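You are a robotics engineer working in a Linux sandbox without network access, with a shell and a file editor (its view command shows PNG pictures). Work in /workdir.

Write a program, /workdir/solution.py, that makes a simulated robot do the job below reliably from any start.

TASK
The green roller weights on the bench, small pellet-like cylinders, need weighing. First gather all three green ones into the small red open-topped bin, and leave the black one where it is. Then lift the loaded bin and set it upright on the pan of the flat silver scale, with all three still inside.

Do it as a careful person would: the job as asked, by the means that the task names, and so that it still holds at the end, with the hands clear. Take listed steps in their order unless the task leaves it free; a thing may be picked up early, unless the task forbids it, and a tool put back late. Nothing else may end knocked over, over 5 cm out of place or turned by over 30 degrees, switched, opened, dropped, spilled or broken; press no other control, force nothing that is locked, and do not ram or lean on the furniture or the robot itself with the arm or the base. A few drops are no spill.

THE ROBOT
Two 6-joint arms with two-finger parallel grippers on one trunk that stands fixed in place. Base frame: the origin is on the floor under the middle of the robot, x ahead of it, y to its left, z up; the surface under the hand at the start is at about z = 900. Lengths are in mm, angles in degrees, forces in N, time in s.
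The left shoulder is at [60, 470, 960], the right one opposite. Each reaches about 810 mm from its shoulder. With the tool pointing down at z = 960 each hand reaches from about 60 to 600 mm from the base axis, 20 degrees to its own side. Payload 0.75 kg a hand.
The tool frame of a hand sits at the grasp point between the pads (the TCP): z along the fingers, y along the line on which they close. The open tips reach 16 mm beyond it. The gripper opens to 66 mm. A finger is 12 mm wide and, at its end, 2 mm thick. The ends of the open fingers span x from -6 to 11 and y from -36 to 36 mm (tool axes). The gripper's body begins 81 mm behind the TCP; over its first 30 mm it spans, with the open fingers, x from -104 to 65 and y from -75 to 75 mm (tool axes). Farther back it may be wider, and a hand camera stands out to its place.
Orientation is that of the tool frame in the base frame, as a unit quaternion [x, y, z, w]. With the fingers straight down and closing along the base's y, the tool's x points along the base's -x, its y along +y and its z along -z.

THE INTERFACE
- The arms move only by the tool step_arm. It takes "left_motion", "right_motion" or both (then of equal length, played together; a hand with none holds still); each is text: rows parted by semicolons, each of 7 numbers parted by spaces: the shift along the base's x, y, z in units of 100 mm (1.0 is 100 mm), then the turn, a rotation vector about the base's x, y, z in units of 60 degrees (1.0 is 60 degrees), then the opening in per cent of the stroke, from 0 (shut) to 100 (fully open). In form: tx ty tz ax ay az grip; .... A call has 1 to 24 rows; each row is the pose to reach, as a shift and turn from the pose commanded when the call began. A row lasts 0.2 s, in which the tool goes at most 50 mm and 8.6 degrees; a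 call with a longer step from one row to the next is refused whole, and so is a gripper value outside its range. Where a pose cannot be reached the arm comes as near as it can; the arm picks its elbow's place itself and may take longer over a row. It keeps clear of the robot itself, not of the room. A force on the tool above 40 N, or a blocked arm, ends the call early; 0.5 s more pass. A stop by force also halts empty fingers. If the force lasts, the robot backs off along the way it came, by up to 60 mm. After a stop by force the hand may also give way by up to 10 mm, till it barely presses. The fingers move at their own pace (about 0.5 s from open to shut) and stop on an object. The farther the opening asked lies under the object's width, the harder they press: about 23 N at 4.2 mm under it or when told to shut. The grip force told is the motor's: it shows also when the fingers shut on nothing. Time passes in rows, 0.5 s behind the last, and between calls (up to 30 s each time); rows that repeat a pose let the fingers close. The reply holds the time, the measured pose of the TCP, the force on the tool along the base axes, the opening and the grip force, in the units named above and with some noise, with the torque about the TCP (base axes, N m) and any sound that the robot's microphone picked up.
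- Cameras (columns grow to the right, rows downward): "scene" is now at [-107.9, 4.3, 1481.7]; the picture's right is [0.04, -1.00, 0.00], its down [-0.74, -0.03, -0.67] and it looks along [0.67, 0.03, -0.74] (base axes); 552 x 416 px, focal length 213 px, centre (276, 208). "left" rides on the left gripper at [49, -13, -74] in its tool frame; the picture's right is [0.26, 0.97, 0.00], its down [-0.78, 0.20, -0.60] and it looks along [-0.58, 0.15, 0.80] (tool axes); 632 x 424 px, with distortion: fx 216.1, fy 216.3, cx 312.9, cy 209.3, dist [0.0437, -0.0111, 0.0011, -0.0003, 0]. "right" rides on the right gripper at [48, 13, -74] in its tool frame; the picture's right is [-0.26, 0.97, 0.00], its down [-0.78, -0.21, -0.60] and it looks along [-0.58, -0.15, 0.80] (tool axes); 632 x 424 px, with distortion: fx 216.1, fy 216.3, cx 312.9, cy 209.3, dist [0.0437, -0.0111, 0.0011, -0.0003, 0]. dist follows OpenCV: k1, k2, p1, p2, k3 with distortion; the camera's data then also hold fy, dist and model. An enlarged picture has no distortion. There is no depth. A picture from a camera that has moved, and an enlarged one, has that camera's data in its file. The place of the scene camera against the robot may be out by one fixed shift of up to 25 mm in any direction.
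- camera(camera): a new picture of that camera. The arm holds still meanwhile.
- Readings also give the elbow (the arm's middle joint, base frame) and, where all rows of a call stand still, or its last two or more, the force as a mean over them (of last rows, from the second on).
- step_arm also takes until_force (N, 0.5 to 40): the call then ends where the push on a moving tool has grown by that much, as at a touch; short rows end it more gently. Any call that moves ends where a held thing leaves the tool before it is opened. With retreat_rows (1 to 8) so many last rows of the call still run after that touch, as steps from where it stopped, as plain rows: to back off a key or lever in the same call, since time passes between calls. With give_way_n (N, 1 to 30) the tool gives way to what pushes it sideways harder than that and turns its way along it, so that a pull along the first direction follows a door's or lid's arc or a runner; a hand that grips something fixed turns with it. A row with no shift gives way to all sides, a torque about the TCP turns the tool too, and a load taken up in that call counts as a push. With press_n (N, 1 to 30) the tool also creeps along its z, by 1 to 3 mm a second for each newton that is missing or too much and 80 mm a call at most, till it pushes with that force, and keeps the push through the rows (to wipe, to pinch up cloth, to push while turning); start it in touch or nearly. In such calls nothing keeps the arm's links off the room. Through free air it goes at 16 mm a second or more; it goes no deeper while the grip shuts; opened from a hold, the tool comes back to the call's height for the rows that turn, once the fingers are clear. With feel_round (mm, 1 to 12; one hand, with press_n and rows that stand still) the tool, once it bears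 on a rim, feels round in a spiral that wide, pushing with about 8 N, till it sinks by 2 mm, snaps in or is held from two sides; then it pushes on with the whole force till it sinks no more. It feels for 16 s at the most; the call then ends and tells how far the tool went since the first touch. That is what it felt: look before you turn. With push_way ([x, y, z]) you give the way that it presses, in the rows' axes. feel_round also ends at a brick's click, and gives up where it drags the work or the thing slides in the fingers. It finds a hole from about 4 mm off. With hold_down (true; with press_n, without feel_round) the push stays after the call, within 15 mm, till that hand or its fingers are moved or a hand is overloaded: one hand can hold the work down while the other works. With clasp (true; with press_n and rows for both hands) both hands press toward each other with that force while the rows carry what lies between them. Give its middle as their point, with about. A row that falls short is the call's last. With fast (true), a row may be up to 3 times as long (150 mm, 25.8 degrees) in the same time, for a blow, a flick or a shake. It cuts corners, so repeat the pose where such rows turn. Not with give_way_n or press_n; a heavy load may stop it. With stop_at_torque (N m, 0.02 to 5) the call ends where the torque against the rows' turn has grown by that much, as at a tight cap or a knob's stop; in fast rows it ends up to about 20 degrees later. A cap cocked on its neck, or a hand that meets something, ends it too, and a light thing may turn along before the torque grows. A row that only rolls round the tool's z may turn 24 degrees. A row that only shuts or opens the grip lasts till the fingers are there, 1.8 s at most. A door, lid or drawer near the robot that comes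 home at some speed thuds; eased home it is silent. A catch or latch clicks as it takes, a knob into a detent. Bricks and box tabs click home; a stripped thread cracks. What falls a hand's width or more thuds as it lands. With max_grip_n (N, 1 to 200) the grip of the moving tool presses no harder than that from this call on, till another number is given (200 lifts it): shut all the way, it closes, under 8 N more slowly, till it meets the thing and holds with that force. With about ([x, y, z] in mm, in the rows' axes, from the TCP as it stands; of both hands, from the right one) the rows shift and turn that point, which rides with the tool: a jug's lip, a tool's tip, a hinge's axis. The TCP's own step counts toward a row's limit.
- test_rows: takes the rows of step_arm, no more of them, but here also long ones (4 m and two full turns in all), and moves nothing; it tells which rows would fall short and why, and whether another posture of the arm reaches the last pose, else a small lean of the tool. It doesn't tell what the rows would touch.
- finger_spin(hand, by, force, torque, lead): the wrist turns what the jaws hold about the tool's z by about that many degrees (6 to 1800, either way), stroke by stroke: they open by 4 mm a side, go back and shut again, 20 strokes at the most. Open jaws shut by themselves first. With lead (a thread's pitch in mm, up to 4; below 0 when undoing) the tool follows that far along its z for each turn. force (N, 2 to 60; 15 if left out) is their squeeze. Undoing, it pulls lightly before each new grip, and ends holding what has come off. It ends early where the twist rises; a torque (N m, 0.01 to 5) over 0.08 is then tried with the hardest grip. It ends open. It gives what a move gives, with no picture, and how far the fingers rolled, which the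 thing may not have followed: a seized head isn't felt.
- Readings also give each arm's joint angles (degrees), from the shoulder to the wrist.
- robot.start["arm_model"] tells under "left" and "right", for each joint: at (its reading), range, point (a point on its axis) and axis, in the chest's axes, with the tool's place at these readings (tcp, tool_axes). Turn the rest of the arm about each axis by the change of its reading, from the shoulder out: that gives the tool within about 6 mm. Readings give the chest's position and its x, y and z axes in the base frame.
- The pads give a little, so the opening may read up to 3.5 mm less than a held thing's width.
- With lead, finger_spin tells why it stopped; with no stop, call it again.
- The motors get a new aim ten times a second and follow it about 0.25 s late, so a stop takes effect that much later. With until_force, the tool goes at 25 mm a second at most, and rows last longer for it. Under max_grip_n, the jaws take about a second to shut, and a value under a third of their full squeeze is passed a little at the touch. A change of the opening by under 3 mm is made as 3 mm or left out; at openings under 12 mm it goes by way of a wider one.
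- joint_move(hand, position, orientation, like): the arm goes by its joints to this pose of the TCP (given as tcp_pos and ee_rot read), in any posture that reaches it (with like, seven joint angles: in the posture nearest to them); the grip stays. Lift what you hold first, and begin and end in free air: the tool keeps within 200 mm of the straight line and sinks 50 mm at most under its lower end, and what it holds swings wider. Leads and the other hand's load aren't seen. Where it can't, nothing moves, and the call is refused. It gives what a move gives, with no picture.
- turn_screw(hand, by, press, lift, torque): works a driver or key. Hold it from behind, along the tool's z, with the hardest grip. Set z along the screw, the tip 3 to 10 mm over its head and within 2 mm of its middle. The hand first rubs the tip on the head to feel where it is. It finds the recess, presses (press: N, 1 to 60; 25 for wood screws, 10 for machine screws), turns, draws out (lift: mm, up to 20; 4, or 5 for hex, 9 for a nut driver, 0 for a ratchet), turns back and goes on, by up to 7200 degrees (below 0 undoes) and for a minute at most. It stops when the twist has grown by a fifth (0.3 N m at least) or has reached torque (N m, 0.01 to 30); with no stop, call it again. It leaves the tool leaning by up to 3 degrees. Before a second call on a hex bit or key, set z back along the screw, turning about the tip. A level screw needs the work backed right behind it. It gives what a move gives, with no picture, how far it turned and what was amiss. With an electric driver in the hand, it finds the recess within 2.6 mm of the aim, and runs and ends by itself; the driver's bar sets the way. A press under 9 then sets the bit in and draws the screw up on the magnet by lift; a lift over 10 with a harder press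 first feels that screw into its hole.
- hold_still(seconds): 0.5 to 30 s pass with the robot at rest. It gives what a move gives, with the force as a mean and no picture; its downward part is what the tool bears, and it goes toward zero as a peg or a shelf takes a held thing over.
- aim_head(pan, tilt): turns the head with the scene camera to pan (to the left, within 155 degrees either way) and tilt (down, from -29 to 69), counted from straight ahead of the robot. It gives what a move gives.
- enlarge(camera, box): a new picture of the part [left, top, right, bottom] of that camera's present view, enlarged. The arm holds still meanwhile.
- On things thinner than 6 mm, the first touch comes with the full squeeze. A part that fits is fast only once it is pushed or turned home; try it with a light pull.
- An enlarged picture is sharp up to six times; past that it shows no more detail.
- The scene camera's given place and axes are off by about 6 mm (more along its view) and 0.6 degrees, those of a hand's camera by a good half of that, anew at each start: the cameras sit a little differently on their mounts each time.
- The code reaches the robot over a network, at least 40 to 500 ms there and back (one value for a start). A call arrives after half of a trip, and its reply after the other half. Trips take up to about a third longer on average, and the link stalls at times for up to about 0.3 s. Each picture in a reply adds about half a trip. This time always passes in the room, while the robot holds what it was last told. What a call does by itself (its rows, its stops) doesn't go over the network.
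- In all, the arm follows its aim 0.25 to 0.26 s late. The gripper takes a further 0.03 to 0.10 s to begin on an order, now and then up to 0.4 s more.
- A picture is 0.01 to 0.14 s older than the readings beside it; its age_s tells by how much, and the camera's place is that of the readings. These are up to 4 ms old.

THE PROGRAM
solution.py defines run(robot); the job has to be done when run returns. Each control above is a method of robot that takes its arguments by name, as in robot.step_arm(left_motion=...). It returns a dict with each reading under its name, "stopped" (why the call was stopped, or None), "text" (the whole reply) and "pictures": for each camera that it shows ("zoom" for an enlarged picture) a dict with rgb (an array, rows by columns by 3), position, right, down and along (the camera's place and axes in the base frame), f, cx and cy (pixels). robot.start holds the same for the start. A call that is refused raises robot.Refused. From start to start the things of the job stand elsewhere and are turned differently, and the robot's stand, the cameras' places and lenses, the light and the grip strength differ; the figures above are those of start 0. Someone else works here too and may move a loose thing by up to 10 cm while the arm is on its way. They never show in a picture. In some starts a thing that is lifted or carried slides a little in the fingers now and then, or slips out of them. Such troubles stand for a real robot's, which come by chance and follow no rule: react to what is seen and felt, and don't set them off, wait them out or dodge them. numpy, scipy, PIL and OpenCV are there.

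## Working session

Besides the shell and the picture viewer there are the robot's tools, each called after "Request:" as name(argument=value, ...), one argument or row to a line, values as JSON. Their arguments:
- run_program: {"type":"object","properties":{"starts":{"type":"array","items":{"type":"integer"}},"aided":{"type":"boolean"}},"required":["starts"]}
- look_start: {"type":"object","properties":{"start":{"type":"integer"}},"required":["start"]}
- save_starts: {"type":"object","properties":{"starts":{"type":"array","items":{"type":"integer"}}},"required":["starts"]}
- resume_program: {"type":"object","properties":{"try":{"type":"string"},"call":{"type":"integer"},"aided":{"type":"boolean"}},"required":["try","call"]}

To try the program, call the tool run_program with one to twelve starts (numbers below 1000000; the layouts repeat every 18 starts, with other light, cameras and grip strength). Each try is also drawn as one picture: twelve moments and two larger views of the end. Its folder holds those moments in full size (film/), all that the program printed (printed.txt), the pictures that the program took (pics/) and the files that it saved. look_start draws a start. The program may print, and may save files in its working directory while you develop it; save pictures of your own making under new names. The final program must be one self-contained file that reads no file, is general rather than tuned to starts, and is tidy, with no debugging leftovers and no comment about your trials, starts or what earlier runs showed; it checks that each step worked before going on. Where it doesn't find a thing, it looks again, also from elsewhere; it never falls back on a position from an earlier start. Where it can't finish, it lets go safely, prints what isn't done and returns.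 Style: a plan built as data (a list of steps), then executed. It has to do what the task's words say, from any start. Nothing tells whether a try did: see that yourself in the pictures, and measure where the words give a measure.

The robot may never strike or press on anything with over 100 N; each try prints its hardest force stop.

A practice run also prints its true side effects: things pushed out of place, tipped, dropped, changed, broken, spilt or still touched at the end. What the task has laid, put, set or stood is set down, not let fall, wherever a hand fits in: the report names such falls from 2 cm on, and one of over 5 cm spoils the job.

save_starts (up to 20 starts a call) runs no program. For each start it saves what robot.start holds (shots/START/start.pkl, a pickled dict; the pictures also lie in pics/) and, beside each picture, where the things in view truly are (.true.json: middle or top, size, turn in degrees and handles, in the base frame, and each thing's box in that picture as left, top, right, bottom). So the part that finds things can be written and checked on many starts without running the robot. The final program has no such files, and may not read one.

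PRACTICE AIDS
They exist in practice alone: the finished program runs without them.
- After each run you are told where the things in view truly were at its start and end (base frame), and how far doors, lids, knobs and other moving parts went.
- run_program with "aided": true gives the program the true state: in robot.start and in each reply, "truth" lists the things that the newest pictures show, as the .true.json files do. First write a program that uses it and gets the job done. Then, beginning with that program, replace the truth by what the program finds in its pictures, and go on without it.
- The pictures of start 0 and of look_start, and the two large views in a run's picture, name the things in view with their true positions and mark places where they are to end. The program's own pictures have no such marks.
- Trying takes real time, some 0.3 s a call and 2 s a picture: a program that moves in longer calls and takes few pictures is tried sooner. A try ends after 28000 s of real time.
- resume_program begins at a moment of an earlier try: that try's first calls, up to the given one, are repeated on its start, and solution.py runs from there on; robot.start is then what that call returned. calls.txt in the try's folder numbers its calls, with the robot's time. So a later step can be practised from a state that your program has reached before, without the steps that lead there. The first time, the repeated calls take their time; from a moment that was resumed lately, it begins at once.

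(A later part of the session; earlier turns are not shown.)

```bash
cd /workdir && cat src/d_robot.py
```

```text
# ---------------------------------------------------------------- the robot

BODY_BLOCKS = [(-24, 24, 78, -74), (16, 68, 30, -66), (-106, -10, 26, -80)]  # tool frame: x from, x to, half y, front z
ROW_SHIFT, ROW_TURN, ROW_LEAD, ROWS_PER_CALL = 30.0, 6.0, 1.2, 24
SHOULDER_PLAY, ELBOW_PLAY = 0.0042, 0.6  # degrees by which a rising joint lags; the shoulder's per mm of reach
TRAVEL_HEIGHT = 105.0  # of the grasp point over the bench
MOST_TWIST = 115.0  # of the hand against the way its arm points
STRETCHED_ELBOW = 50.0  # with less bend than this, joint friction alone can read as a blow


class Link:
    """The robot's controls, with the latest readings at hand."""

    def __init__(self, robot):
        self.robot, self.readings = robot, dict(robot.start)

    def call(self, control, **arguments):
        try:
            reply = getattr(self.robot, control)(**arguments)
        except self.robot.Refused as refusal:
            raise Setback(f"{control} was refused: {refusal}") from refusal
        self.readings.update(reply)
        return reply


class Linkage:
    """An arm's kinematics: waist, shoulder and elbow (both rising as they grow) and a wrist of three joints."""

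    def __init__(self, model, chest):
        shoulder, elbow, wrist = (np.array(model["point"][i], float) for i in (1, 3, 5))
        self.shoulder = shoulder + chest
        self.upper, self.fore, self.hand = np.linalg.norm([elbow - shoulder, wrist - elbow, model["tcp"] - wrist], axis=1)

    def to_wrist(self, places, axes):
        return places - self.hand * axes[..., 2] - self.shoulder

    def pose_at(self, joints):
        upper = yawed(joints[0]) @ turn([0, -joints[1], 0])
        fore = upper @ turn([0, -joints[2], 0])
        axes = fore @ Rotation.from_euler("XYX", joints[3:], degrees=True).as_matrix() @ turn([0, 90, 0])
        return Pose(self.shoulder + self.upper * upper[:, 0] + self.fore * fore[:, 0] + self.hand * axes[:, 2], axes)

    def joints_at(self, pose):
        way = self.to_wrist(pose.place, pose.axes)
        stretch = min(np.linalg.norm(way), self.upper + self.fore - 2)
        at_shoulder, at_wrist = (np.degrees(np.arccos((a * a + stretch ** 2 - b * b) / (2 * a * stretch)))
                                 for a, b in ((self.upper, self.fore), (self.fore, self.upper)))
        slope = heading([np.hypot(*way[:2]), way[2]])
        fore = yawed(heading(way)) @ turn([0, at_wrist - slope, 0])
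        wrist = Rotation.from_matrix(fore.T @ pose.axes @ turn([0, -90, 0])).as_euler("XYX", degrees=True)
        return np.r_[heading(way), slope + at_shoulder, -at_shoulder - at_wrist, wrist]


class Arm:
    """One arm. Its joints' true zeros and its camera's true seat are learnt from pictures."""

    def __init__(self, link, side):
        self.link, self.side = link, side
        start = link.robot.start
        self.linkage = Linkage(start["arm_model"][side], start["chest position"])
        self.shoulder = self.linkage.shoulder
        self.reach = self.linkage.upper + self.linkage.fore - 18
        self.read = self._read_pose()
        self.given_seat = self.read.inverse() @ camera_of(start["pictures"][side])
        self.seat, self.seat_known = self.given_seat, False
        self.offsets = np.zeros(6)  # true joint angles less the read ones
        self.lead = np.zeros(6)  # how far the joints' aims run ahead to overcome friction
        self.shunned = []  # tool poses in which a step failed; another way in is preferred
        self.opening = STROKE
        self.load = None
        self.parked = False

    def _read_pose(self):
        readings = self.link.readings
        return Pose(np.array(readings[f"{self.side}_tcp_pos"], float),
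                    Rotation.from_quat(readings[f"{self.side}_ee_rot"]).as_matrix())

    @property
    def width(self):
        return float(self.link.readings[f"{self.side}_grip_width"])

    @property
    def has_roller(self):
        return 12 < self.width < 27

    @property
    def joints(self):
        return self.linkage.joints_at(self.read)

    @property
    def pose(self):
        return self.linkage.pose_at(self.joints + self.offsets)

    def bearing(self, place):
        return heading(place - self.shoulder)

    def stretch(self, pose):
        return np.linalg.norm(self.linkage.to_wrist(pose.place, pose.axes))

    def strain(self, places, axes):
        """How awkward these tool poses are, by stretch, twist and earlier failure; infinite out of reach."""
        way = self.linkage.to_wrist(places, axes)
        stretch = np.linalg.norm(way, axis=-1)
        twist = abs(wrapped(np.degrees(np.arctan2(-axes[..., 0, 1], axes[..., 1, 1]) - np.arctan2(way[..., 1], way[..., 0]))))
        cost = 0.06 * np.maximum(stretch - self.reach + 30, 0) + 0.015 * twist
        for pose in self.shunned:
            unlike = (apart(pose.to_own(places), 0) / 25) ** 2 + 3 * np.sum((axes - pose.axes) ** 2, axis=(-2, -1))
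            cost = cost + 2.5 * np.exp(-unlike)
        return np.where((stretch <= self.reach) & (twist <= MOST_TWIST), cost, np.inf)

    def within_reach(self, pose):
        """The pose, with the fingers swung outward as far as it takes to reach it."""
        sideways = yawed(self.bearing(pose.place))[:, 1]
        for swing in range(0, 40, 2):
            swung = Pose(pose.place, turn(-swing * sideways) @ pose.axes)
            if self.stretch(swung) <= self.reach:
                break
        return swung

    def _send(self, aims, base):
        """Play these poses as rows; returns why the call was stopped, if it was."""
        grip = 100 * self.opening / STROKE
        rows = [[*(aim.place - base.place) / 100, *turn_vector(aim.axes @ base.axes.T) / 60, grip] for aim in aims]
        text = ";".join(" ".join(f"{value:.4f}" for value in row) for row in rows)
        reply = self.link.call("step_arm", **{f"{self.side}_motion": text})
        self.read = self._read_pose()
        if reply.get("stopped"):
            self.lead = np.zeros(6)
        return reply.get("stopped")

    def _angles(self, pose):
        """Yaw, bank and pitch, wrapped so that going between two poses never winds the wrist through its stop."""
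        yaw, bank, pitch = Rotation.from_matrix(pose.axes).as_euler("ZXY", degrees=True)
        bearing = self.bearing(pose.place)
        return np.array([bearing + wrapped(yaw - bearing), bank, pitch % 360])

    def _path(self, goal, pace):
        """Poses from here to the goal, a row apart, easing in and out and resting at the end."""
        start = self.pose
        first, last = self._angles(start), self._angles(goal)
        count = int(1.5 * max(np.linalg.norm(goal.place - start.place) / pace, abs(last - first).sum() / ROW_TURN)) + 2
        shares = np.minimum(np.arange(count + 2) / count, 1)
        return [Pose(start.place + share * (goal.place - start.place),
                     Rotation.from_euler("ZXY", first + share * (last - first), degrees=True).as_matrix())
                for share in shares ** 2 * (3 - 2 * shares)]

    def _leads(self, path, joints):
        """The lead for each row: friction keeps a rising shoulder or elbow behind its aim, a sinking one hardly."""
        leads, wanted = [self.lead], self.lead.copy()
        for row, pose in enumerate(path[1:]):
            for joint, play in ((1, SHOULDER_PLAY * apart(pose.place, self.shoulder)), (2, ELBOW_PLAY)):
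                coming = joints[row:, joint] - joints[row, joint]
                coming = coming[abs(coming) > 0.15]
                if len(coming):
                    wanted[joint] = play * (coming[0] > 0)
            leads.append(leads[-1] + np.clip(wanted - leads[-1], -ROW_LEAD, ROW_LEAD))
        return np.array(leads)

    def _follow(self, path):
        joints = np.array([self.linkage.joints_at(pose) for pose in path])
        leads = self._leads(path, joints)
        aims = [self.linkage.pose_at(row) for row in joints - self.offsets + leads]
        for begin in range(0, len(aims) - 1, ROWS_PER_CALL):
            self.lead = leads[:begin + ROWS_PER_CALL + 1][-1]
            stopped = self._send(aims[begin + 1:begin + ROWS_PER_CALL + 1], aims[begin])
            if stopped:
                return stopped
        return None

    def move(self, goal, pace=ROW_SHIFT):
        """Go in a straight line from where the hand is to the goal; after a stop at full stretch, go on more slowly."""
        self.parked = False
        for slowing in (1, 2, 3):
            stopped = self._follow(self._path(goal, pace / slowing))
            trace("    move", self.side[0], goal.place, self.pose.place - goal.place, turn_vector(self.pose.axes @ goal.axes.T), self.lead[1:3], self.joints[2], "STOP" if stopped else "")
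            if not stopped:
                return
            if abs(self.joints[2]) > STRETCHED_ELBOW:
                break
        raise Setback(f"the {self.side} arm was stopped: {stopped}")

    def rise_by(self, height, pace=14.0):
        """Go straight up, the one way that is always free."""
        goal = self.within_reach(self.pose.shifted(height * UP))
        for _ in range(3):
            self.move(goal, pace)
            if self.pose.place[2] > goal.place[2] - 7:
                return

    def sink_to(self, goal, tolerance=2.0):
        """Go down to the goal, making up for what the joints lag; returns how far above it the hand stays."""
        for attempt in range(4):
            before = self.pose.place[2]
            self.move(Pose(np.r_[goal.place[:2], min(goal.place[2], before)], goal.axes), 10.0)
            above = self.pose.place[2] - goal.place[2]
            landed = attempt > 0 and above > tolerance and before - self.pose.place[2] < 0.3 * above
            if landed or max(above, apart(self.pose.place, goal.place)) < tolerance:
                break
        return above

    def travel(self, goal):
        self.move(self.within_reach(goal))
        if np.linalg.norm(self.pose.place - goal.place) > 40:
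            raise Setback(f"the {self.side} hand did not get where it was sent")

    def set_fingers(self, opening):
        self.opening = opening
        if all(self._send([self.read] * 2, self.read) for _ in range(2)):
            raise Setback(f"the {self.side} fingers were stopped")

    def park(self, level):
        """Wait high up in front of the own shoulder, out of the scene camera's view of the work."""
        if not self.parked and self.load is None:
            self.opening = STROKE
            place = np.array([self.shoulder[0] + 220, 0.8 * self.shoulder[1], level + 240])
            self.travel(Pose(place, tool_axes(self.bearing(place), 0)))
            self.parked = True

    def look(self):
        """A picture of the hand's camera, with the fingers and a held roller masked out."""
        picture = self.link.call("camera", camera=self.side)["pictures"][self.side]
        self.read = camera_of(picture) @ self.given_seat.inverse()
        view = View(picture, self.pose @ self.seat)
        if not self.seat_known and self.width > 40:
            shown = fit_fingertips(view, self.pose, self.width)
            if shown is not None:
                self.seat, self.seat_known = shown.inverse() @ view.camera, True
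                view.camera = self.pose @ self.seat
        view.hide(finger_shape(self.width, 80), self.pose, 4 if self.seat_known else 16)
        if self.load is not None and self.load.shape is ROLLER:
            view.hide(ROLLER, self.pose @ self.load.hold, 10)
        return view

    def shape(self):
        """Generous convex parts round the forearm and the hand, in the tool frame."""
        corners = np.array(list(itertools.product((-1, 1), repeat=3)), float)
        elbow, wrist = self.pose.to_own(self.link.readings[f"{self.side}_elbow"]), -self.linkage.hand * UP
        blocks = [np.array(list(itertools.product((x0, x1), (-half, half), (z, z - 60))), float)
                  for x0, x1, half, z in BODY_BLOCKS]
        links = [np.r_[a + 40 * corners, wrist + 40 * corners] for a in (elbow, -110 * UP)]
        return finger_shape(self.width, 90) + blocks + links


def levelled(pose, z=None):
    return Pose(np.r_[pose.place[:2], pose.place[2] if z is None else z], yawed(heading(pose.axes[:, 0])))


def calibrate(arms, sightings, level):
    """Learn the joints' true zeros from (arm, read joints, pose in the tool frame) of one level thing; returns its pose."""
    last = sightings[-1][0].pose @ sightings[-1][2]

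    def unpack(values):
        offsets = dict(zip(arms, values[4:].reshape(-1, 6) * [1.2, 0.8, 1.2, 3, 2.5, 3]))
        return offsets, levelled(last, level).nudged(np.r_[values[:3] * [50, 50, 3], 0, 0, 20 * values[3]])

    def misfit(values):
        offsets, thing = unpack(values)
        seen = [arm.linkage.pose_at(joints + offsets[arm]) @ own for arm, joints, own in sightings]
        gaps = np.ravel([np.r_[(s.place - thing.place) / 1.5, turn_vector(s.axes @ thing.axes.T)] for s in seen])
        return np.r_[np.sign(gaps) * np.sqrt(4 * np.log1p(gaps ** 2 / 4)), values]
    offsets, thing = unpack(least_squares(misfit, np.zeros(4 + 6 * len(arms)), max_nfev=30).x)
    for arm in arms:
        arm.offsets = offsets[arm]
    return thing


class Head:
    """The scene camera. `shift` is what it takes to bring its pictures into line with the hands."""

    def __init__(self, link):
        self.link, self.shift, self.pan, self.wide = link, np.zeros(3), None, None

    def aim(self, pan):
        if pan != self.pan:
            self.link.call("aim_head", pan=pan, tilt=45)
            picture = self.link.call("camera", camera="scene")["pictures"]["scene"]
            self.pan, self.wide = pan, View(picture, camera_of(picture))

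    def zoom(self, spot, half_width):
        """An enlarged picture that reaches this far to each side of a spot."""
        height, width = self.wide.size
        spot = spot - self.shift
        half = min(half_width * self.wide.focal[0] / self.wide.camera.to_own(spot)[2], width / 2) * np.array([1, height / width])
        middle = np.clip(self.wide.project(spot), half, [width, height] - half)
        box = [int(round(value)) for value in (*(middle - half), *(middle + half))]
        picture = self.link.call("enlarge", camera="scene", box=box)["pictures"]["zoom"]
        return View(picture, camera_of(picture).shifted(self.shift))
```

```bash
cd /workdir && cat src/e_plan.py
```

```text
# ---------------------------------------------------------------- the bench and what fits on it

MAP_CELL = 4.0
MAP_XS, MAP_YS = np.arange(180, 860, MAP_CELL), np.arange(-640, 640, MAP_CELL)
RELEASE_OPENING, WALL_OPENING = 31.0, 30.0
BIN_LIFT = 42.0
SHORT_OF_FLOOR = (7.0, 14.0)  # where the fingers do not fit down to the bin's floor, they let go this far above it


@dataclass(frozen=True, eq=False)
class Load:
    """What a hand holds: its shape, its pose in the tool frame, and where it was taken from."""
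    shape: list
    hold: Pose
    origin: Pose


@dataclass(frozen=True, eq=False)
class Layout:
    """Where things stand. `stowed` counts in the bin's frame; `room` is the distance to the nearest thing or edge."""
    level: float
    bin: Pose
    scale: Pose
    loose: tuple = ()
    stowed: tuple = ()
    others: tuple = ()
    room: np.ndarray = None

    def shifted(self, shift):
        return replace(self, level=self.level + shift[2], bin=self.bin.shifted(shift), scale=self.scale.shifted(shift),
                       loose=tuple(r.shifted(shift) for r in self.loose),
                       others=tuple(r.shifted(shift) for r in self.others))

    def without(self, roller):
        return replace(self, loose=tuple(r for r in self.loose if apart(r.place, roller.place) > 15))

    @property
    def pan(self):
        return self.scale @ Pose(np.array([PAN_OFFSET, 0, 0]))

    def in_bin(self, spot):
        return bool(np.all(abs(self.bin.to_own(spot)[:2]) < [BIN_HALF_WIDTH, BIN_HALF_DEPTH]))

    def bin_between(self, a, b):
        half = np.array([BIN_HALF_WIDTH, BIN_HALF_DEPTH, BIN_HEIGHT / 2])
        return bool(np.all(abs(self.bin.to_own(np.linspace(a, b, 20)) - half * UP) < half, axis=1).any())

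    def floor_at(self, spot):
        if spot is None:
            return self.level
        if self.in_bin(spot):
            return self.bin.place[2] + BIN_WALL
        return self.scale.place[2] if is_over(self.scale, spot) else self.level

    def room_at(self, spots):
        cells = [(spots[..., 0] - MAP_XS[0]) / MAP_CELL, (spots[..., 1] - MAP_YS[0]) / MAP_CELL]
        return ndimage.map_coordinates(self.room, cells, order=1)

    def obstacles(self, near, radius):
        """Points on everything that stands within the radius of a spot."""
        rollers = self.loose + self.others + tuple(self.bin @ r for r in self.stowed)
        points = np.concatenate([self.bin.to_base(BIN_POINTS), self.scale.to_base(SCALE_POINTS)]
                                + [r.to_base(ROLLER_POINTS) for r in rollers])
        return np.r_[points[apart(points, near) < radius], [near - 1000 * UP]]


def bin_points():
    """Points along the middle of the bin's walls: on the rim and at two lower heights."""
    x, y = BIN_HALF_WIDTH - BIN_WALL / 2, BIN_HALF_DEPTH - BIN_WALL / 2
    side = [(np.clip(a, -y, y), z) for a, z in BIN_SIDE if z > 0]
    rim = [(-x, a, z) for a, z in side] + [(x, a, z) for a, z in side[::-1]] + [(-x, *side[0])]
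    rings = [[(-x, -y, z), (x, -y, z), (x, y, z), (-x, y, z), (-x, -y, z)] for z in (10, 24)]
    return np.concatenate([along_path(rim, 4)] + [along_path(ring, 7) for ring in rings])


BIN_POINTS = bin_points()
SCALE_POINTS = grid(np.linspace(-1, 1, 28) * SCALE_HALF_LENGTH, np.linspace(-1, 1, 22) * SCALE_HALF_WIDTH, 0)
ROLLER_POINTS = np.concatenate([circle(ROLLER_RADIUS, z, 12) for z in (-ROLLER_LENGTH / 2, 0, ROLLER_LENGTH / 2)])


def hand_gap(points, opening, held=None):
    """The least distance from points (tool frame, last but one axis) to the hand and its way in along its z."""
    x, y, z = np.moveaxis(points, -1, 0)
    behind, outward = TIP_Z - z, abs(y) - opening / 2
    flare = np.clip(behind, 0, FINGER_LENGTH)
    gap = np.maximum.reduce([-behind, x - face(FINGER_NEAR, flare), face(FINGER_FAR, flare) - x,
                             -outward, 0.92 * (outward - face(FINGER_OUTER, flare))])
    for x0, x1, half, front in BODY_BLOCKS:
        gap = np.minimum(gap, np.maximum.reduce([x0 - x, x - x1, abs(y) - half, z - front]))
    if held is not None:
        gap = np.minimum(gap, np.sqrt((x - held[0]) ** 2 + y ** 2 + np.maximum(z - held[2], 0) ** 2) - ROLLER_RADIUS - 0.5)
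    return gap.min(axis=-1) - BIN_WALL / 2


def roller_grip(roller, axes):
    """The tool pose with these axes whose pads take the roller a little above its middle."""
    return Pose(roller.place + 2 * UP - axes @ [3.5, 0, 10], axes)


def plan_pick(arm, layout, roller, liked_tilt=15):
    """(merit, tool axes, opening) of the best grip on a roller; the layout must not hold that roller."""
    bearing = arm.bearing(roller.place)
    if is_lying(roller):
        yaws = [heading(roller.axes[:, 2]) + quarter for quarter in (0, 90, 180, 270)]
    else:
        yaws = bearing + np.arange(-105, 106, 15)
    points = layout.obstacles(roller.place, 150)
    if is_over(layout.scale, roller.place):
        points = points[abs(points[:, 2] - layout.scale.place[2]) > 0.01]
    best = (-np.inf, None, None)
    for yaw, tilt, opening in itertools.product(yaws, range(-20, 36, 5), (46.0, 37.0)):
        grip = roller_grip(roller, tool_axes(yaw, tilt))
        strain = max(arm.strain(pose.place, pose.axes) for pose in (grip, grip.backed_off(45)))
        if np.isfinite(strain):
            gap = hand_gap(grip.to_own(points), opening)
            unseen = layout.bin_between(roller.place, grip.backed_off(24).to_base(arm.seat.place))
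            merit = (min(gap, 10) + min(gap - 3, 0) - strain - 2 * unseen - 0.06 * abs(tilt - liked_tilt)
                     - 0.25 * max(tilt - 25, -tilt, 0) - 0.15 * (46 - opening))
            if merit > best[0]:
                best = (merit, grip.axes, opening)
    return best


def settings(arm, hold, spots, yaws, points):
    """For spots on a floor: the merit and tool pose of the best way to set the held roller down on each."""
    merits = np.full(len(spots), -np.inf)
    places, turns = np.zeros((len(spots), 3)), np.zeros((len(spots), 3, 3))
    for yaw, tilt in itertools.product(yaws, range(-10, 41, 5)):
        axes = tool_axes(yaw, tilt)
        lean = Pose(np.zeros(3), axes @ hold.axes).lean
        askew = min(lean, 90 - lean)
        if askew > 22:
            continue
        height = ROLLER_LENGTH / 2 * np.cos(np.radians(lean)) + ROLLER_RADIUS * np.sin(np.radians(lean))
        tools = spots + height * UP - axes @ hold.place
        strain = np.maximum(arm.strain(tools, axes), arm.strain(tools - 45 * axes[:, 2], axes))
        reachable = np.flatnonzero(np.isfinite(strain))
        own = (points @ axes).astype(np.float32)[None] - (tools[reachable] @ axes).astype(np.float32)[:, None]
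        merit = np.minimum(hand_gap(own, RELEASE_OPENING, hold.place), 8) - strain[reachable] - 0.08 * askew
        better = reachable[merit > merits[reachable]]
        merits[reachable] = np.maximum(merits[reachable], merit)
        places[better], turns[better] = tools[better], axes
    return merits, [Pose(place, axes) for place, axes in zip(places, turns)]


def plan_slot(arm, layout, hold):
    """(merit, tool pose) for setting the held roller into the bin so that room stays for those to come."""
    spots = layout.bin.to_base(grid(np.arange(-32, 33, 4), np.arange(-34, 35, 4), BIN_WALL))
    bearing, square = arm.bearing(layout.bin.place), heading(layout.bin.axes[:, 0])
    yaws = [yaw for yaw in square + np.arange(0, 360, 15) if abs(wrapped(yaw - bearing)) < 100]
    points = np.concatenate([layout.bin.to_base(BIN_POINTS)] + [(layout.bin @ r).to_base(ROLLER_POINTS) for r in layout.stowed])
    merits, tools = settings(arm, hold, spots, yaws, points)
    for height in SHORT_OF_FLOOR:
        raised, raised_tools = settings(arm, hold, spots + height * UP, yaws, points)
        raised = np.minimum(raised, 2) - 0.1 * height
        tools = [b if better else a for a, b, better in zip(tools, raised_tools, raised > merits)]
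        merits = np.maximum(merits, raised)
    order = np.argsort(-merits)[:170]
    spaced = apart(spots[order, None], spots[None, order]) >= 2 * ROLLER_RADIUS + 5
    sets = np.arange(len(order))[:, None]
    for _ in range(ROLLERS_WANTED - len(layout.stowed) - 1):
        rows, added = np.nonzero(spaced[sets].all(axis=1) & (np.arange(len(order)) > sets[:, -1:]))
        if len(rows):
            sets = np.c_[sets[rows], added]
    values = merits[order[sets]]
    worth = values.min(axis=1) + 0.2 * values.mean(axis=1)
    chosen = order[sets[worth.argmax()]]
    first = max(chosen, key=lambda i: apart(spots[i], arm.shoulder))
    if not np.isfinite(merits[first]):
        first = order[0]
    return merits[first], tools[first]


def hold_with(axes):
    """A standing roller's pose in the tool frame when it is gripped with these tool axes."""
    roller = Pose(np.zeros(3))
    return roller_grip(roller, axes).inverse() @ roller


def plan_setting(arm, layout, spot, hold):
    """(merit, tool pose) for setting the held roller down on a spot of the bench."""
    yaws = arm.bearing(spot) + np.arange(-80, 81, 20)
    merits, tools = settings(arm, hold, spot[None], yaws, layout.obstacles(spot, 150))
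    return merits[0], tools[0]


def open_spot(giver, taker, layout, near, hold):
    """A spot on open bench where the giver can leave a roller and the taker can pick it up, or None."""
    spots = grid(MAP_XS[::3], MAP_YS[::3], layout.level)
    room = np.minimum.reduce([layout.room_at(spots), apart(spots, layout.bin.place) - 65]
                             + [apart(spots, r.place) - ROLLER_RADIUS for r in layout.loose])
    far = np.maximum(apart(spots, giver.shoulder) - 20, apart(spots, taker.shoulder))
    cost = np.where(room > 30, np.maximum(far, 570) + 0.1 * apart(spots, near) - 1.5 * np.minimum(room, 70), np.inf)
    best = (0.0, None)
    for i in np.argsort(cost)[:60:3]:
        if np.isfinite(cost[i]):
            merit = min(plan_setting(giver, layout, spots[i], hold)[0], plan_pick(taker, layout, standing(spots[i]))[0])
            if merit > best[0] + 0.5:
                best = (merit, spots[i])
    return best[1]


def wall_grips():
    """Tool poses in the bin's frame that pinch one of its three high walls, and the cost of each."""
    x, y = BIN_HALF_WIDTH - BIN_WALL / 2, BIN_HALF_DEPTH - BIN_WALL / 2
    grips, costs = [], []
    for (middle, along), way, offset, tilt in itertools.product(
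            (((0, y), 0), ((-x, 4), 90), ((x, 4), 90)), (0, 180), (-10, 0, 10), range(0, 46, 5)):
        axes = tool_axes(along + way, tilt)
        pad = np.r_[middle, BIN_HEIGHT - 15] + yawed(along + way)[:, 0] * offset
        grip = Pose(pad - axes @ [3.5, 0, 7], axes)
        if hand_gap(grip.to_own(BIN_POINTS), WALL_OPENING) > 4:
            grips.append(grip)
            costs.append(0.04 * tilt + 0.1 * max(tilt - 30, 0) + 0.1 * abs(offset))
    return grips, np.array(costs)


def grip_strains(arm, bins, grips):
    """The arm's strain for each bin pose (rows) and grip (columns), both standing and lifted."""
    bin_places, bin_axes = np.array([b.place for b in bins]), np.array([b.axes for b in bins])
    axes = bin_axes[:, None] @ np.array([g.axes for g in grips])[None]
    places = bin_places[:, None] + np.einsum("bij,gj->bgi", bin_axes, np.array([g.place for g in grips]))
    return np.maximum(arm.strain(places, axes), arm.strain(places + BIN_LIFT * UP, axes))


def pan_poses(layout):
    """Bin poses on the middle of the pan, and the cost of each for not being square with the scale."""
    yaws = np.arange(0, 360, 10)
    return [layout.pan @ Pose(np.zeros(3), yawed(yaw)) for yaw in yaws], 0.06 * abs(wrapped(yaws, 90))


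def open_poses(layout):
    """Bin poses on open bench."""
    spots = grid(MAP_XS[::3], MAP_YS[::3], layout.level)
    for roller in layout.loose:
        spots = spots[apart(spots, roller.place) > 105]
    spots = spots[(layout.room_at(spots) > BIN_HALF_WIDTH + 14) & (apart(spots, layout.bin.place) < 260)]
    footprint = BIN_POINTS[BIN_POINTS[:, 2] == 10]
    poses = []
    for yaw in range(0, 360, 15):
        clear = layout.room_at(spots[:, None] + footprint @ yawed(yaw).T).min(axis=1, initial=np.inf) > 16
        poses += [Pose(spot, yawed(yaw)) for spot in spots[clear]]
    return poses


def carry_costs(arm, start, goals, grips, own_costs):
    """The cost of carrying the bin from its start to each goal (rows) with each grip (columns)."""
    turning = np.array([abs(wrapped(heading(goal.axes[:, 0]) - heading(start.axes[:, 0]))) for goal in goals])
    return grip_strains(arm, [start], grips) + grip_strains(arm, goals, grips) + own_costs + 0.008 * turning[:, None]


def plan_carries(arms, layout):
    """(arm, grip, goal) of each carry that brings the bin onto the pan (goal None): one, or a relay of two."""
    grips, own_costs = wall_grips()
    pans, pan_costs = pan_poses(layout)
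    options = []
    for arm in arms:
        costs = carry_costs(arm, layout.bin, pans, grips, own_costs) + pan_costs[:, None]
        options.append((costs.min(), [(arm, grips[costs.min(axis=0).argmin()], None)]))
    stops = open_poses(layout) if not any(np.isfinite(cost) for cost, _ in options) else []
    for giver, taker in itertools.permutations(arms) if stops else ():
        first = carry_costs(giver, layout.bin, stops, grips, own_costs)
        on_pan = (grip_strains(taker, pans, grips) + pan_costs[:, None]).min(axis=0)
        second = grip_strains(taker, stops, grips) + own_costs + on_pan
        totals = first.min(axis=1) + 2 * second.min(axis=1)
        i = totals.argmin()
        options.append((totals[i], [(giver, grips[first[i].argmin()], stops[i]), (taker, grips[second[i].argmin()], None)]))
    cost, carries = min(options, key=lambda option: option[0])
    return carries if np.isfinite(cost) else []


def plan_fetch(arms, layout):
    """(arm, grip, goal) of a carry that brings a far bin well within reach; none if there is no such carry."""
    grips, own_costs = wall_grips()
    stops, best = open_poses(layout), (np.inf, [])
    for arm in arms if stops else ():
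        far = np.maximum(apart([stop.place for stop in stops], arm.shoulder), 560)
        costs = carry_costs(arm, layout.bin, stops, grips, own_costs) + 0.1 * far[:, None]
        costs[far > apart(layout.bin.place, arm.shoulder) - 30] = np.inf
        i, j = np.unravel_index(costs.argmin(), costs.shape)
        if costs[i, j] < best[0]:
            best = (costs[i, j], [(arm, grips[j], stops[i])])
    return best[1]


def plan_pan_pose(arm, layout, bin_pose, grip):
    """The pose on the pan to which the arm best brings the bin that it holds."""
    pans, pan_costs = pan_poses(layout)
    turning = np.array([abs(wrapped(heading(pan.axes[:, 0]) - heading(bin_pose.axes[:, 0]))) for pan in pans])
    costs = grip_strains(arm, pans, [grip])[:, 0] + pan_costs + 0.008 * turning
    return pans[costs.argmin()] if np.isfinite(costs.min()) else None


def viewpoint(arm, spot, level, twist=0.0, least_tilt=0):
    """A tool pose from which the hand's camera sees a spot clear of the fingers, as steeply as reach allows; or None."""
    for distance, tilt in itertools.product((135, 190, 250), range(least_tilt, 51, 5)):
        axes = tool_axes(arm.bearing(spot) + twist, tilt)
        pose = Pose(spot - axes @ [12, 0, distance], axes)
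        pose = pose.backed_off(max(0.0, level + TRAVEL_HEIGHT + 15 - pose.place[2]) / np.cos(np.radians(tilt)))
        if np.isfinite(arm.strain(pose.place, axes)):
            return pose
    return None


def standoff(arm, pose, level):
    """The pose drawn back along its fingers up to travel height."""
    return arm.within_reach(pose.backed_off(max(0.0, level + TRAVEL_HEIGHT - pose.place[2]) / -pose.axes[2, 2]))
```

```bash
cd /workdir && cat src/f_job.py
```

```text
# ---------------------------------------------------------------- looking

PAN_TOLERANCE = 14.0
BENCH_FRONT = 28.0  # the bench's front face, which looks like so much more of its top


def on_bench(spot):
    return MAP_XS[0] < spot[0] < 760 and abs(spot[1]) < MAP_YS[-1]


def by_match(found):
    return found[1]


def merged(known, more, least_gap=17.0):
    """The known rollers, and those of the others that are not among them."""
    for roller in more:
        if all(apart(roller.place, other.place) > least_gap for other in known):
            known += (roller,)
    return known


def free_room(tiles, layout):
    """For each cell of the map, the distance to the bench's edge or to any thing but the bin and the green rollers."""
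    cells = grid(MAP_XS, MAP_YS, layout.level)
    free = np.all(abs(layout.bin.to_own(cells)[:, :2]) < [BIN_HALF_WIDTH + 6, BIN_HALF_DEPTH + 6], axis=1)
    for roller in layout.loose:
        free |= apart(cells, roller.place) < 30
    free = free.reshape(len(MAP_XS), -1)
    for tile in tiles:
        free |= top_view(tile, tile.bench, MAP_XS, MAP_YS, layout.level)
    free = blobs(ndimage.binary_opening(free, iterations=2), 0)[0]
    free &= MAP_CELL * np.cumsum(free, axis=0) > BENCH_FRONT
    return MAP_CELL * ndimage.distance_transform_edt(np.pad(free, 1))[1:-1, 1:-1]


class Watch:
    """Keeps the layout up to date through the three cameras."""

    def __init__(self, head, arms):
        self.head, self.arms = head, arms
        self.level, self.layout, self.calibrated = NOMINAL_BENCH, None, False

    def clear_way(self, worker=None):
        for arm in self.arms:
            if arm is not worker:
                arm.park(self.level)

    def zoom(self, spot, half_width):
        view = self.head.zoom(spot, half_width)
        for arm in self.arms:
            view.hide(arm.shape(), arm.pose, 3)
        return view

    def scene_bin(self, spot, scale, height_doubt):
        """The bin's pose from an enlarged scene picture of where it is thought to be, or None."""
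        view = self.zoom(spot + 25 * UP, 110)
        pose, _ = search_bin(view, self.level, scale, on_bench, height_doubt)
        pose = pose and fit_bin(view, pose, [20, 20, 2 * height_doubt, 3, 3, 5], (8, 4, 3))
        trace("  scene bin", pose and pose.place, pose and [heading(pose.axes[:, 0]), pose.lean, bin_match(view, pose, scale)])
        return pose if pose and bin_match(view, pose, scale) > 0.6 else None

    def survey(self):
        """Map the bench with the scene camera, turning the head if the bin or the scale is not found."""
        self.clear_way()
        height_doubt = 2.0 if self.calibrated else 15.0
        for pan in (0, 30, -30):
            self.head.aim(pan)
            tiles = [self.zoom(np.array([480, y + 5 * pan, self.level]), 330) for y in (200, -200)]
            scale, match = max((search_scale(tile, self.level, MAP_XS, MAP_YS) for tile in tiles), key=by_match)
            trace("  scale", scale.place, [heading(scale.axes[:, 0]), match])
            rough, _ = max((search_bin(tile, self.level, scale, on_bench, height_doubt) for tile in tiles), key=by_match)
            bin_pose = rough and self.scene_bin(rough.place, scale, height_doubt)
            if bin_pose and match > 0.5:
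                self.layout = Layout(self.level, bin_pose, scale)
                return tiles
        raise Setback("the bin or the scale is not in sight")

    def map_bench(self):
        """Survey the bench, and note its loose rollers and its free room."""
        tiles, layout = self.survey(), self.layout
        if layout.bin.lean < 5:
            floor = layout.scale.place[2] if is_over(layout.scale, layout.bin.place) else layout.level
            layout = replace(layout, bin=levelled(layout.bin, floor))
        greens = sorted((found for tile in tiles for found in find_green_rollers(tile, layout.floor_at, on_bench)), key=by_match)
        trace("  greens", *[(r.place, round(float(m), 2), is_lying(r)) for r, m in greens])
        loose = merged((), (roller for roller, match in reversed(greens) if match > 0.3 and not layout.in_bin(roller.place)))
        others = merged(loose, (r for tile in tiles for r in find_other_rollers(tile, layout.level, on_bench)))[len(loose):]
        layout = replace(layout, loose=loose, others=others)
        self.layout = replace(layout, room=free_room(tiles, layout))

    def calibrate(self):
        """Bring both hands and the scene camera into line, by the bin that all of them see."""
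        self.survey()
        seen_from_head, scale = self.layout.bin, self.layout.scale
        self.layout = self.layout.shifted((self.level - seen_from_head.place[2]) * UP)
        sightings = []
        for arm in sorted(self.arms, key=lambda arm: apart(arm.shoulder, seen_from_head.place)):
            steepest = viewpoint(arm, self.layout.bin.place, self.level)
            for twist, tilt in ((0, 0), (45, 20), (-45, 20), (0, 40 if steepest and steepest.lean < 30 else 50)):
                if self.go_look(arm, self.layout.bin.place, twist, tilt) and self.find_bin(arm, arm.look()):
                    sightings.append((arm, arm.joints, arm.pose.inverse() @ self.layout.bin))
                    self.layout = replace(self.layout, bin=calibrate(self.arms, sightings, self.level))
        self.clear_way()
        again = self.scene_bin(seen_from_head.place, scale, 15.0)
        if again is None or apart(again.place, seen_from_head.place) > 10 or not sightings:
            raise Setback("the bin was moved")
        self.head.shift = self.layout.bin.place - (seen_from_head.place + again.place) / 2
        self.level, self.calibrated = self.layout.bin.place[2], True
        trace("calibrated", self.head.shift, self.layout.bin.place, heading(self.layout.bin.axes[:, 0]), *[a.offsets for a in self.arms])

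    def go_look(self, arm, spot, twist=0.0, least_tilt=0):
        """Take the hand to where it sees the spot; tells whether there is such a place."""
        pose = viewpoint(arm, spot, self.level, twist, least_tilt)
        if pose is not None:
            self.clear_way(arm)
            arm.travel(pose)
        return pose is not None

    def find_bin(self, arm, view):
        """Look for the bin in a hand's picture, at or near its known place; tells whether it is there."""
        known, scale = self.layout.bin, self.layout.scale
        freedom = [8, 8, 3, 1.2, 1.2, 5] if self.calibrated else [20, 20, 10, 4, 4, 5]
        pose = fit_bin(view, known, freedom, (32, 20, 10, 5, 3))
        if bin_match(view, pose, scale) < 0.88:
            found, _ = search_bin(view, self.level, scale, lambda spot: apart(spot, known.place) < 170, freedom[2])
            if found is not None:
                turned = wrapped(heading(found.axes[:, 0]) - heading(known.axes[:, 0]), 90)
                alike = fit_bin(view, Pose(found.place, yawed(turned) @ known.axes), freedom)
                pose = max(pose, alike, found, key=lambda p: bin_match(view, p, scale) - 0.04 * (p is found))
        match = bin_match(view, pose, scale)
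        trace("  hand bin", arm.side, arm.pose.place, pose.place, pose.place - known.place, turn_vector(pose.axes @ known.axes.T), match)
        if match > 0.7:
            self.layout = replace(self.layout, bin=levelled(pose) if self.calibrated and pose.lean < 5 else pose)
        return match > 0.7

    def sight_bin(self, arm, leeway):
        """Bring the bin's pose up to date through the hand's camera; it must be within the leeway of the known one."""
        known = self.layout.bin
        if not self.find_bin(arm, arm.look()):
            raise Setback("the hand's camera does not find the bin")
        change = known.inverse() @ self.layout.bin
        if apart(change.place, 0) > leeway or abs(heading(change.axes[:, 0])) > 20:
            raise Setback("the bin was moved")

    def sight_roller(self, arm, known, leeway):
        """Find a roller in the hand's picture, within the leeway of its known place, which stands if the bin hides it."""
        view = arm.look()
        drawn = view.draw(ROLLER, known)
        if np.sum(drawn & view.red) > 0.4 * drawn.sum() and self.layout.bin_between(known.place, view.camera.place):
            trace("  hand roller hidden")
            return known
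        layout = self.layout.shifted((known.place[2] - self.rest_height(known)) * UP)
        found = [r for r, match in find_green_rollers(view, layout.floor_at, lambda spot: apart(spot, known.place) < 60)
                 if match > 0.3]
        roller = min(found, key=lambda r: apart(r.place, known.place), default=None)
        if roller is None or apart(roller.place, known.place) > leeway:
            raise Setback("the roller is not where it was")
        roller = fit_roller(view, roller, [8, 8, 5])
        trace("  hand roller", arm.side, roller.place, roller.place - known.place, arm.pose.to_own(roller.place), is_lying(roller))
        return roller

    def rest_height(self, roller):
        return self.layout.floor_at(roller.place) + (ROLLER_RADIUS if is_lying(roller) else ROLLER_LENGTH / 2)

    def note_rollers(self, view):
        """Add the rollers that a hand's picture shows in the bin, and loose ones as far as some are missing."""
        layout = self.layout
        found = find_green_rollers(view, layout.floor_at, lambda spot: on_bench(spot) and apart(spot, view.camera.place) < 220)
        trace("  hand greens", *[(r.place, round(float(m), 2), is_lying(r), layout.in_bin(r.place)) for r, m in found])
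        inside = [layout.bin.inverse() @ r for r, match in found if layout.in_bin(r.place) and match > 0.2]
        outside = [r for r, match in found if not layout.in_bin(r.place) and match > 0.45]
        stowed = merged(layout.stowed, inside)
        loose = tuple(r for r in layout.loose if not layout.in_bin(r.place))
        loose = merged(loose, outside, 22.0)[:max(len(loose), ROLLERS_WANTED - len(stowed))]
        self.layout = replace(layout, stowed=stowed, loose=loose)

    def count(self, arm, wanted=0):
        """Look into the bin and note afresh what it holds; from other sides too, until so many rollers are seen."""
        self.layout, seen = replace(self.layout, stowed=()), False
        for twist in (0, 55, -55):
            aimed_at = self.layout.bin.place
            view = arm.look() if self.go_look(arm, aimed_at, twist) else None
            if view is not None and self.find_bin(arm, view):
                seen = True
                self.note_rollers(view)
                if len(self.layout.stowed) >= wanted and apart(self.layout.bin.place, aimed_at) < 30:
                    return
        if not seen:
            raise Setback("the hand's camera does not find the bin")

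    def take_stock(self):
        """Map the bench and look into the bin; where rollers are missing, look for them from elsewhere."""
        if not self.calibrated:
            self.calibrate()
        self.map_bench()
        nearest, other = sorted(self.arms, key=lambda arm: apart(arm.shoulder, self.layout.bin.place))
        self.count(nearest, ROLLERS_WANTED - len(self.layout.loose))
        middle = self.layout.bin.place
        lookouts = [(nearest, middle + [70, 0, 0]), (other, middle), (other, middle + [70, 0, 0])]
        lookouts += [(self.arms[int(y < 0)], np.array([x, y, self.level]))
                     for y in (80, -80, 260, -260, 440, -440) for x in (400, 530)]
        for arm, spot in lookouts:
            if len(self.layout.stowed) + len(self.layout.loose) < ROLLERS_WANTED and self.go_look(arm, spot):
                view = arm.look()
                if apart(spot, middle) < 100:
                    self.find_bin(arm, view)
                self.note_rollers(view)

    def sight_scale(self):
        view = self.zoom(self.layout.scale.place, 260)
        scale = fit_scale(view, self.layout.scale)
        top = view.draw(SCALE, scale) & ~view.hidden
        trace("  scale again", scale.place - self.layout.scale.place, np.sum(top & view.bench) / (top.sum() + 1))
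        if np.sum(top & view.bench) > 0.1 * top.sum():
            raise Setback("the scale was moved")
        self.layout = replace(self.layout, scale=scale)

    def sight_held_bin(self, arm):
        """The held bin's pose in the tool frame, or None if the picture does not show it in the fingers."""
        view, known, scale = arm.look(), arm.pose @ arm.load.hold, self.layout.scale
        fitted = fit_bin(view, known, [6, 6, 6, 5, 5, 3], (40, 24, 12, 6, 3))
        matches = [bin_match(view, pose, scale) for pose in (known, fitted)]
        trace("  held bin", fitted.place, fitted.place - known.place, turn_vector(fitted.axes @ known.axes.T), fitted.lean, matches)
        pose = fitted if matches[1] > matches[0] + 0.03 else known
        if max(matches) < 0.7 or pose.to_own(arm.pose.to_base([0, 0, TIP_Z]))[2] > BIN_HEIGHT - 3:
            return None
        return arm.pose.inverse() @ pose


# ---------------------------------------------------------------- handling

class Hands:
    """The steps of the job. Each one checks its outcome and raises a Setback if it did not work."""

    def __init__(self, watch):
        self.watch = watch

    @property
    def layout(self):
        return self.watch.layout

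    def withdraw(self, arm):
        arm.rise_by(50)
        arm.move(standoff(arm, arm.pose, self.watch.level))

    def pick(self, arm, roller, liked_tilt):
        """Take a roller from the bench."""
        watch = self.watch
        watch.clear_way(arm)
        watch.layout = around = self.layout.without(roller)
        merit, axes, arm.opening = plan_pick(arm, around, roller, liked_tilt)
        trace("  pick merit", merit)
        if axes is None:
            arm.opening = STROKE
            raise Setback("the roller is out of reach")
        arm.travel(standoff(arm, roller_grip(roller, axes), watch.level))
        known = roller
        for back, leeway in ((55, 25), (24, 12), (0, 8)):
            roller = watch.sight_roller(arm, roller, leeway)
            if is_lying(roller) != is_lying(known):
                raise Setback("the roller does not stand as it did")
            arm.sink_to(roller_grip(roller, axes).backed_off(back), 2.0 if back < 30 else 6.0)
        roller = watch.sight_roller(arm, roller, 8)
        if np.linalg.norm(arm.pose.place - roller_grip(roller, axes).place) > 3:
            arm.sink_to(roller_grip(roller, axes))
        hold = arm.pose.inverse() @ roller
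        arm.set_fingers(0)
        arm.load = Load(ROLLER, Pose(hold.place * [1, 0, 1], hold.axes), roller)
        trace("  gripped", arm.width, hold.place)
        self.check_roller_held(arm)
        self.withdraw(arm)
        self.check_roller_held(arm)

    @staticmethod
    def check_roller_held(arm):
        if not arm.has_roller:
            raise Setback("the fingers do not hold the roller")

    def release(self, arm, opening):
        arm.set_fingers(opening)
        arm.load = None
        self.withdraw(arm)

    def leave(self, arm, spot):
        """Set the held roller down on a spot of the bench."""
        merit, tool = plan_setting(arm, self.layout, spot, arm.load.hold)
        if not np.isfinite(merit):
            raise Setback("the spot is out of reach")
        arm.travel(standoff(arm, tool, self.watch.level))
        arm.sink_to(tool.backed_off(25), 4.0)
        self.check_roller_held(arm)
        if arm.sink_to(tool.shifted(-2 * UP)) > 10:
            raise Setback("the roller came to rest on something")
        self.release(arm, 46)

    def stow(self, arm):
        """Set the held roller down in the bin."""
        watch, hold = self.watch, arm.load.hold
        before = len(self.layout.stowed)
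        merit, tool = plan_slot(arm, self.layout, hold)
        if not np.isfinite(merit):
            raise Setback("the bin is out of reach")
        slot = self.layout.bin.inverse() @ tool
        trace("  slot", merit, (slot @ hold).place, tool.lean, (tool @ hold).lean)
        arm.travel(standoff(arm, tool, watch.level))
        for back, leeway in ((66, 20), (30, 10)):
            self.check_roller_held(arm)
            watch.sight_bin(arm, leeway)
            arm.sink_to((self.layout.bin @ slot).backed_off(back), 1.5)
        if arm.sink_to((self.layout.bin @ slot).shifted(-UP), 1.5) > 10:
            raise Setback("the roller came to rest on something")
        self.release(arm, RELEASE_OPENING)
        watch.count(arm, before + 1)
        if len(self.layout.stowed) <= before:
            raise Setback("the bin shows no more rollers than before")

    def lift_bin(self, arm, grip):
        """Pinch a wall of the bin and lift it."""
        watch = self.watch
        if arm.stretch(self.layout.bin @ grip) > arm.reach + 8:
            raise Setback("the bin is out of reach")
        watch.clear_way(arm)
        arm.opening = WALL_OPENING
        arm.travel(standoff(arm, self.layout.bin @ grip, self.layout.bin.place[2] + 10))
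        for back, leeway in ((36, 30), (0, 12)):
            watch.sight_bin(arm, leeway)
            above = arm.sink_to((self.layout.bin @ grip).backed_off(back))
        if above > 8:
            raise Setback("the fingers came to rest on something")
        origin = self.layout.bin
        hold = arm.pose.inverse() @ origin
        arm.set_fingers(0)
        arm.load = Load(BIN, hold, origin)
        trace("  gripped", arm.width)
        arm.rise_by(BIN_LIFT, 10.0)
        self.check_bin_held(arm)

    def check_bin_held(self, arm):
        hold = self.watch.sight_held_bin(arm)
        if hold is None:
            arm.load = None
            raise Setback("the fingers do not hold the bin")
        arm.load = replace(arm.load, hold=hold)

    def set_bin_down(self, arm, goal):
        """Carry the held bin low over the bench to the goal, or to the pan if that is None, and let go."""
        if goal is None:
            self.watch.sight_scale()
            goal = plan_pan_pose(arm, self.layout, arm.load.origin, arm.load.hold.inverse())
            if goal is None:
                raise Setback("the pan is out of reach")
        over = goal.shifted((self.watch.level + BIN_LIFT - goal.place[2]) * UP)
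        arm.move(arm.within_reach(over @ arm.load.hold.inverse()), 20.0)
        self.check_bin_held(arm)
        arm.sink_to(goal.shifted(12 * UP) @ arm.load.hold.inverse(), 3.0)
        self.check_bin_held(arm)
        if arm.sink_to(goal.shifted(-3 * UP) @ arm.load.hold.inverse()) > 12:
            raise Setback("the bin came to rest on something")
        before = len(self.layout.stowed)
        self.watch.layout = replace(self.layout, bin=goal)
        self.release(arm, WALL_OPENING)
        self.watch.count(arm, before)
        if len(self.layout.stowed) < before:
            raise Setback("the bin shows fewer rollers than before")

    def put_back(self, arm):
        """Set the held roller down where it came from, or on open bench if that place is cramped."""
        self.withdraw(arm)
        origin, hold = np.r_[arm.load.origin.place[:2], self.watch.level], arm.load.hold
        spot = open_spot(arm, arm, self.layout, origin, hold) if plan_setting(arm, self.layout, origin, hold)[0] < 4 else None
        self.leave(arm, origin if spot is None else spot)

    def make_safe(self):
        """After a setback: set down what is held, and take the hands up."""
        for arm in (arm for arm in self.watch.arms if not arm.parked):
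            arm.shunned.append(arm.pose)
            if arm.load is not None and arm.load.shape is BIN:
                self.check_bin_held(arm)
                self.set_bin_down(arm, arm.load.origin)
            elif arm.load is not None and arm.has_roller:
                self.put_back(arm)
            else:
                self.release(arm, max(arm.opening, WALL_OPENING))

    def let_go(self):
        """The last resort: lower what is held straight down until it rests, and open."""
        for arm in (arm for arm in self.watch.arms if arm.load is not None):
            held = arm.pose @ arm.load.hold
            lowest = held.to_base(np.concatenate(arm.load.shape))[:, 2].min()
            floor = self.layout.scale.place[2] if is_over(self.layout.scale, held.place) else self.watch.level
            arm.sink_to(arm.pose.shifted((floor - lowest) * UP))
            self.release(arm, RELEASE_OPENING)


# ---------------------------------------------------------------- the plan

MOST_ROUNDS = 6
MOST_EMPTY_PLANS = 2


@dataclass(frozen=True)
class Step:
    what: str
    action: object
    arguments: tuple = ()


def gathering_steps(hands, stower, helper, layout, tilt):
    """Each loose roller goes into the bin, by way of the helper's hand if the stowing hand cannot reach it."""
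    steps = []
    for _ in layout.loose[:ROLLERS_WANTED - len(layout.stowed)]:
        picks = [(plan_pick(stower, layout.without(r), r, tilt)[0], r) for r in layout.loose]
        merit, roller = max(picks, key=lambda pick: pick[0])
        layout = layout.without(roller)
        if merit < 2:
            other_merit, axes, _ = plan_pick(helper, layout, roller)
            spot = open_spot(helper, stower, layout, roller.place, hold_with(axes)) if other_merit > merit else None
            if spot is not None:
                steps += [Step("pick up a far roller", hands.pick, (helper, roller, 15)),
                          Step("leave it for the other hand", hands.leave, (helper, spot))]
                roller = standing(spot)
        steps += [Step("pick up a roller", hands.pick, (stower, roller, tilt)),
                  Step("set it into the bin", hands.stow, (stower,))]
    return steps


def carrying_steps(hands, carries):
    steps = []
    for arm, grip, goal in carries:
        steps += [Step("lift the bin", hands.lift_bin, (arm, grip)),
                  Step("set it on the pan" if goal is None else "set it down nearer", hands.set_bin_down, (arm, goal))]
    return steps


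def build_plan(hands, arms, layout):
    """The steps that lead from this layout toward the finished job, as far as the things that were found allow."""
    steps = []
    if len(layout.stowed) < ROLLERS_WANTED and layout.loose:
        slots = [(*plan_slot(arm, layout, hold_with(tool_axes(0, 20))), arm) for arm in arms]
        merit, slot, stower = max(slots, key=lambda entry: entry[0] - 0.01 * apart(entry[2].shoulder, layout.bin.place))
        trace("  first slot", merit)
        fetch = plan_fetch(arms, layout) if merit < -2 else []
        if fetch or not np.isfinite(merit):
            return carrying_steps(hands, fetch)
        steps = gathering_steps(hands, stower, next(arm for arm in arms if arm is not stower), layout, slot.lean)
    if len(layout.stowed) + len(layout.loose) >= ROLLERS_WANTED:
        steps += carrying_steps(hands, plan_carries(arms, replace(layout, loose=())))
    return steps


def not_done(layout):
    """What is still to do, in words."""
    if layout is None:
        return ["the bin and the scale were not found"]
    left = []
    if len(layout.stowed) < ROLLERS_WANTED:
        left.append(f"only {len(layout.stowed)} of {ROLLERS_WANTED} green rollers are seen in the bin")
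    if apart(layout.bin.place, layout.pan.place) > PAN_TOLERANCE or layout.bin.lean > 5:
        left.append("the bin does not stand on the pan")
    return left


def attempt(step):
    """Run a step; tells whether it worked."""
    trace(step.what)
    try:
        step.action(*step.arguments)
    except Setback as setback:
        print(f"{step.what}: {setback}")
        return False
    return True


def run(robot):
    link = Link(robot)
    arms = [Arm(link, side) for side in ("left", "right")]
    watch = Watch(Head(link), arms)
    hands = Hands(watch)
    take_stock = Step("take stock", watch.take_stock)
    recovery = [Step("set down what is held", hands.make_safe)] * 3 + [Step("let go", hands.let_go)]
    empty_plans = 0
    for _ in range(MOST_ROUNDS):
        worked = attempt(take_stock)
        if worked:
            if not not_done(watch.layout) or empty_plans == MOST_EMPTY_PLANS:
                break
            plan = build_plan(hands, arms, watch.layout)
            empty_plans += not plan
            worked = all(attempt(step) for step in plan)
        if not worked and not any(attempt(step) for step in recovery):
            break
    attempt(Step("take the hands clear", watch.clear_way))
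    left = not_done(watch.layout)
    print("Not done: " + "; ".join(left) if left else "Done: the bin stands on the pan with the three green rollers.")
```

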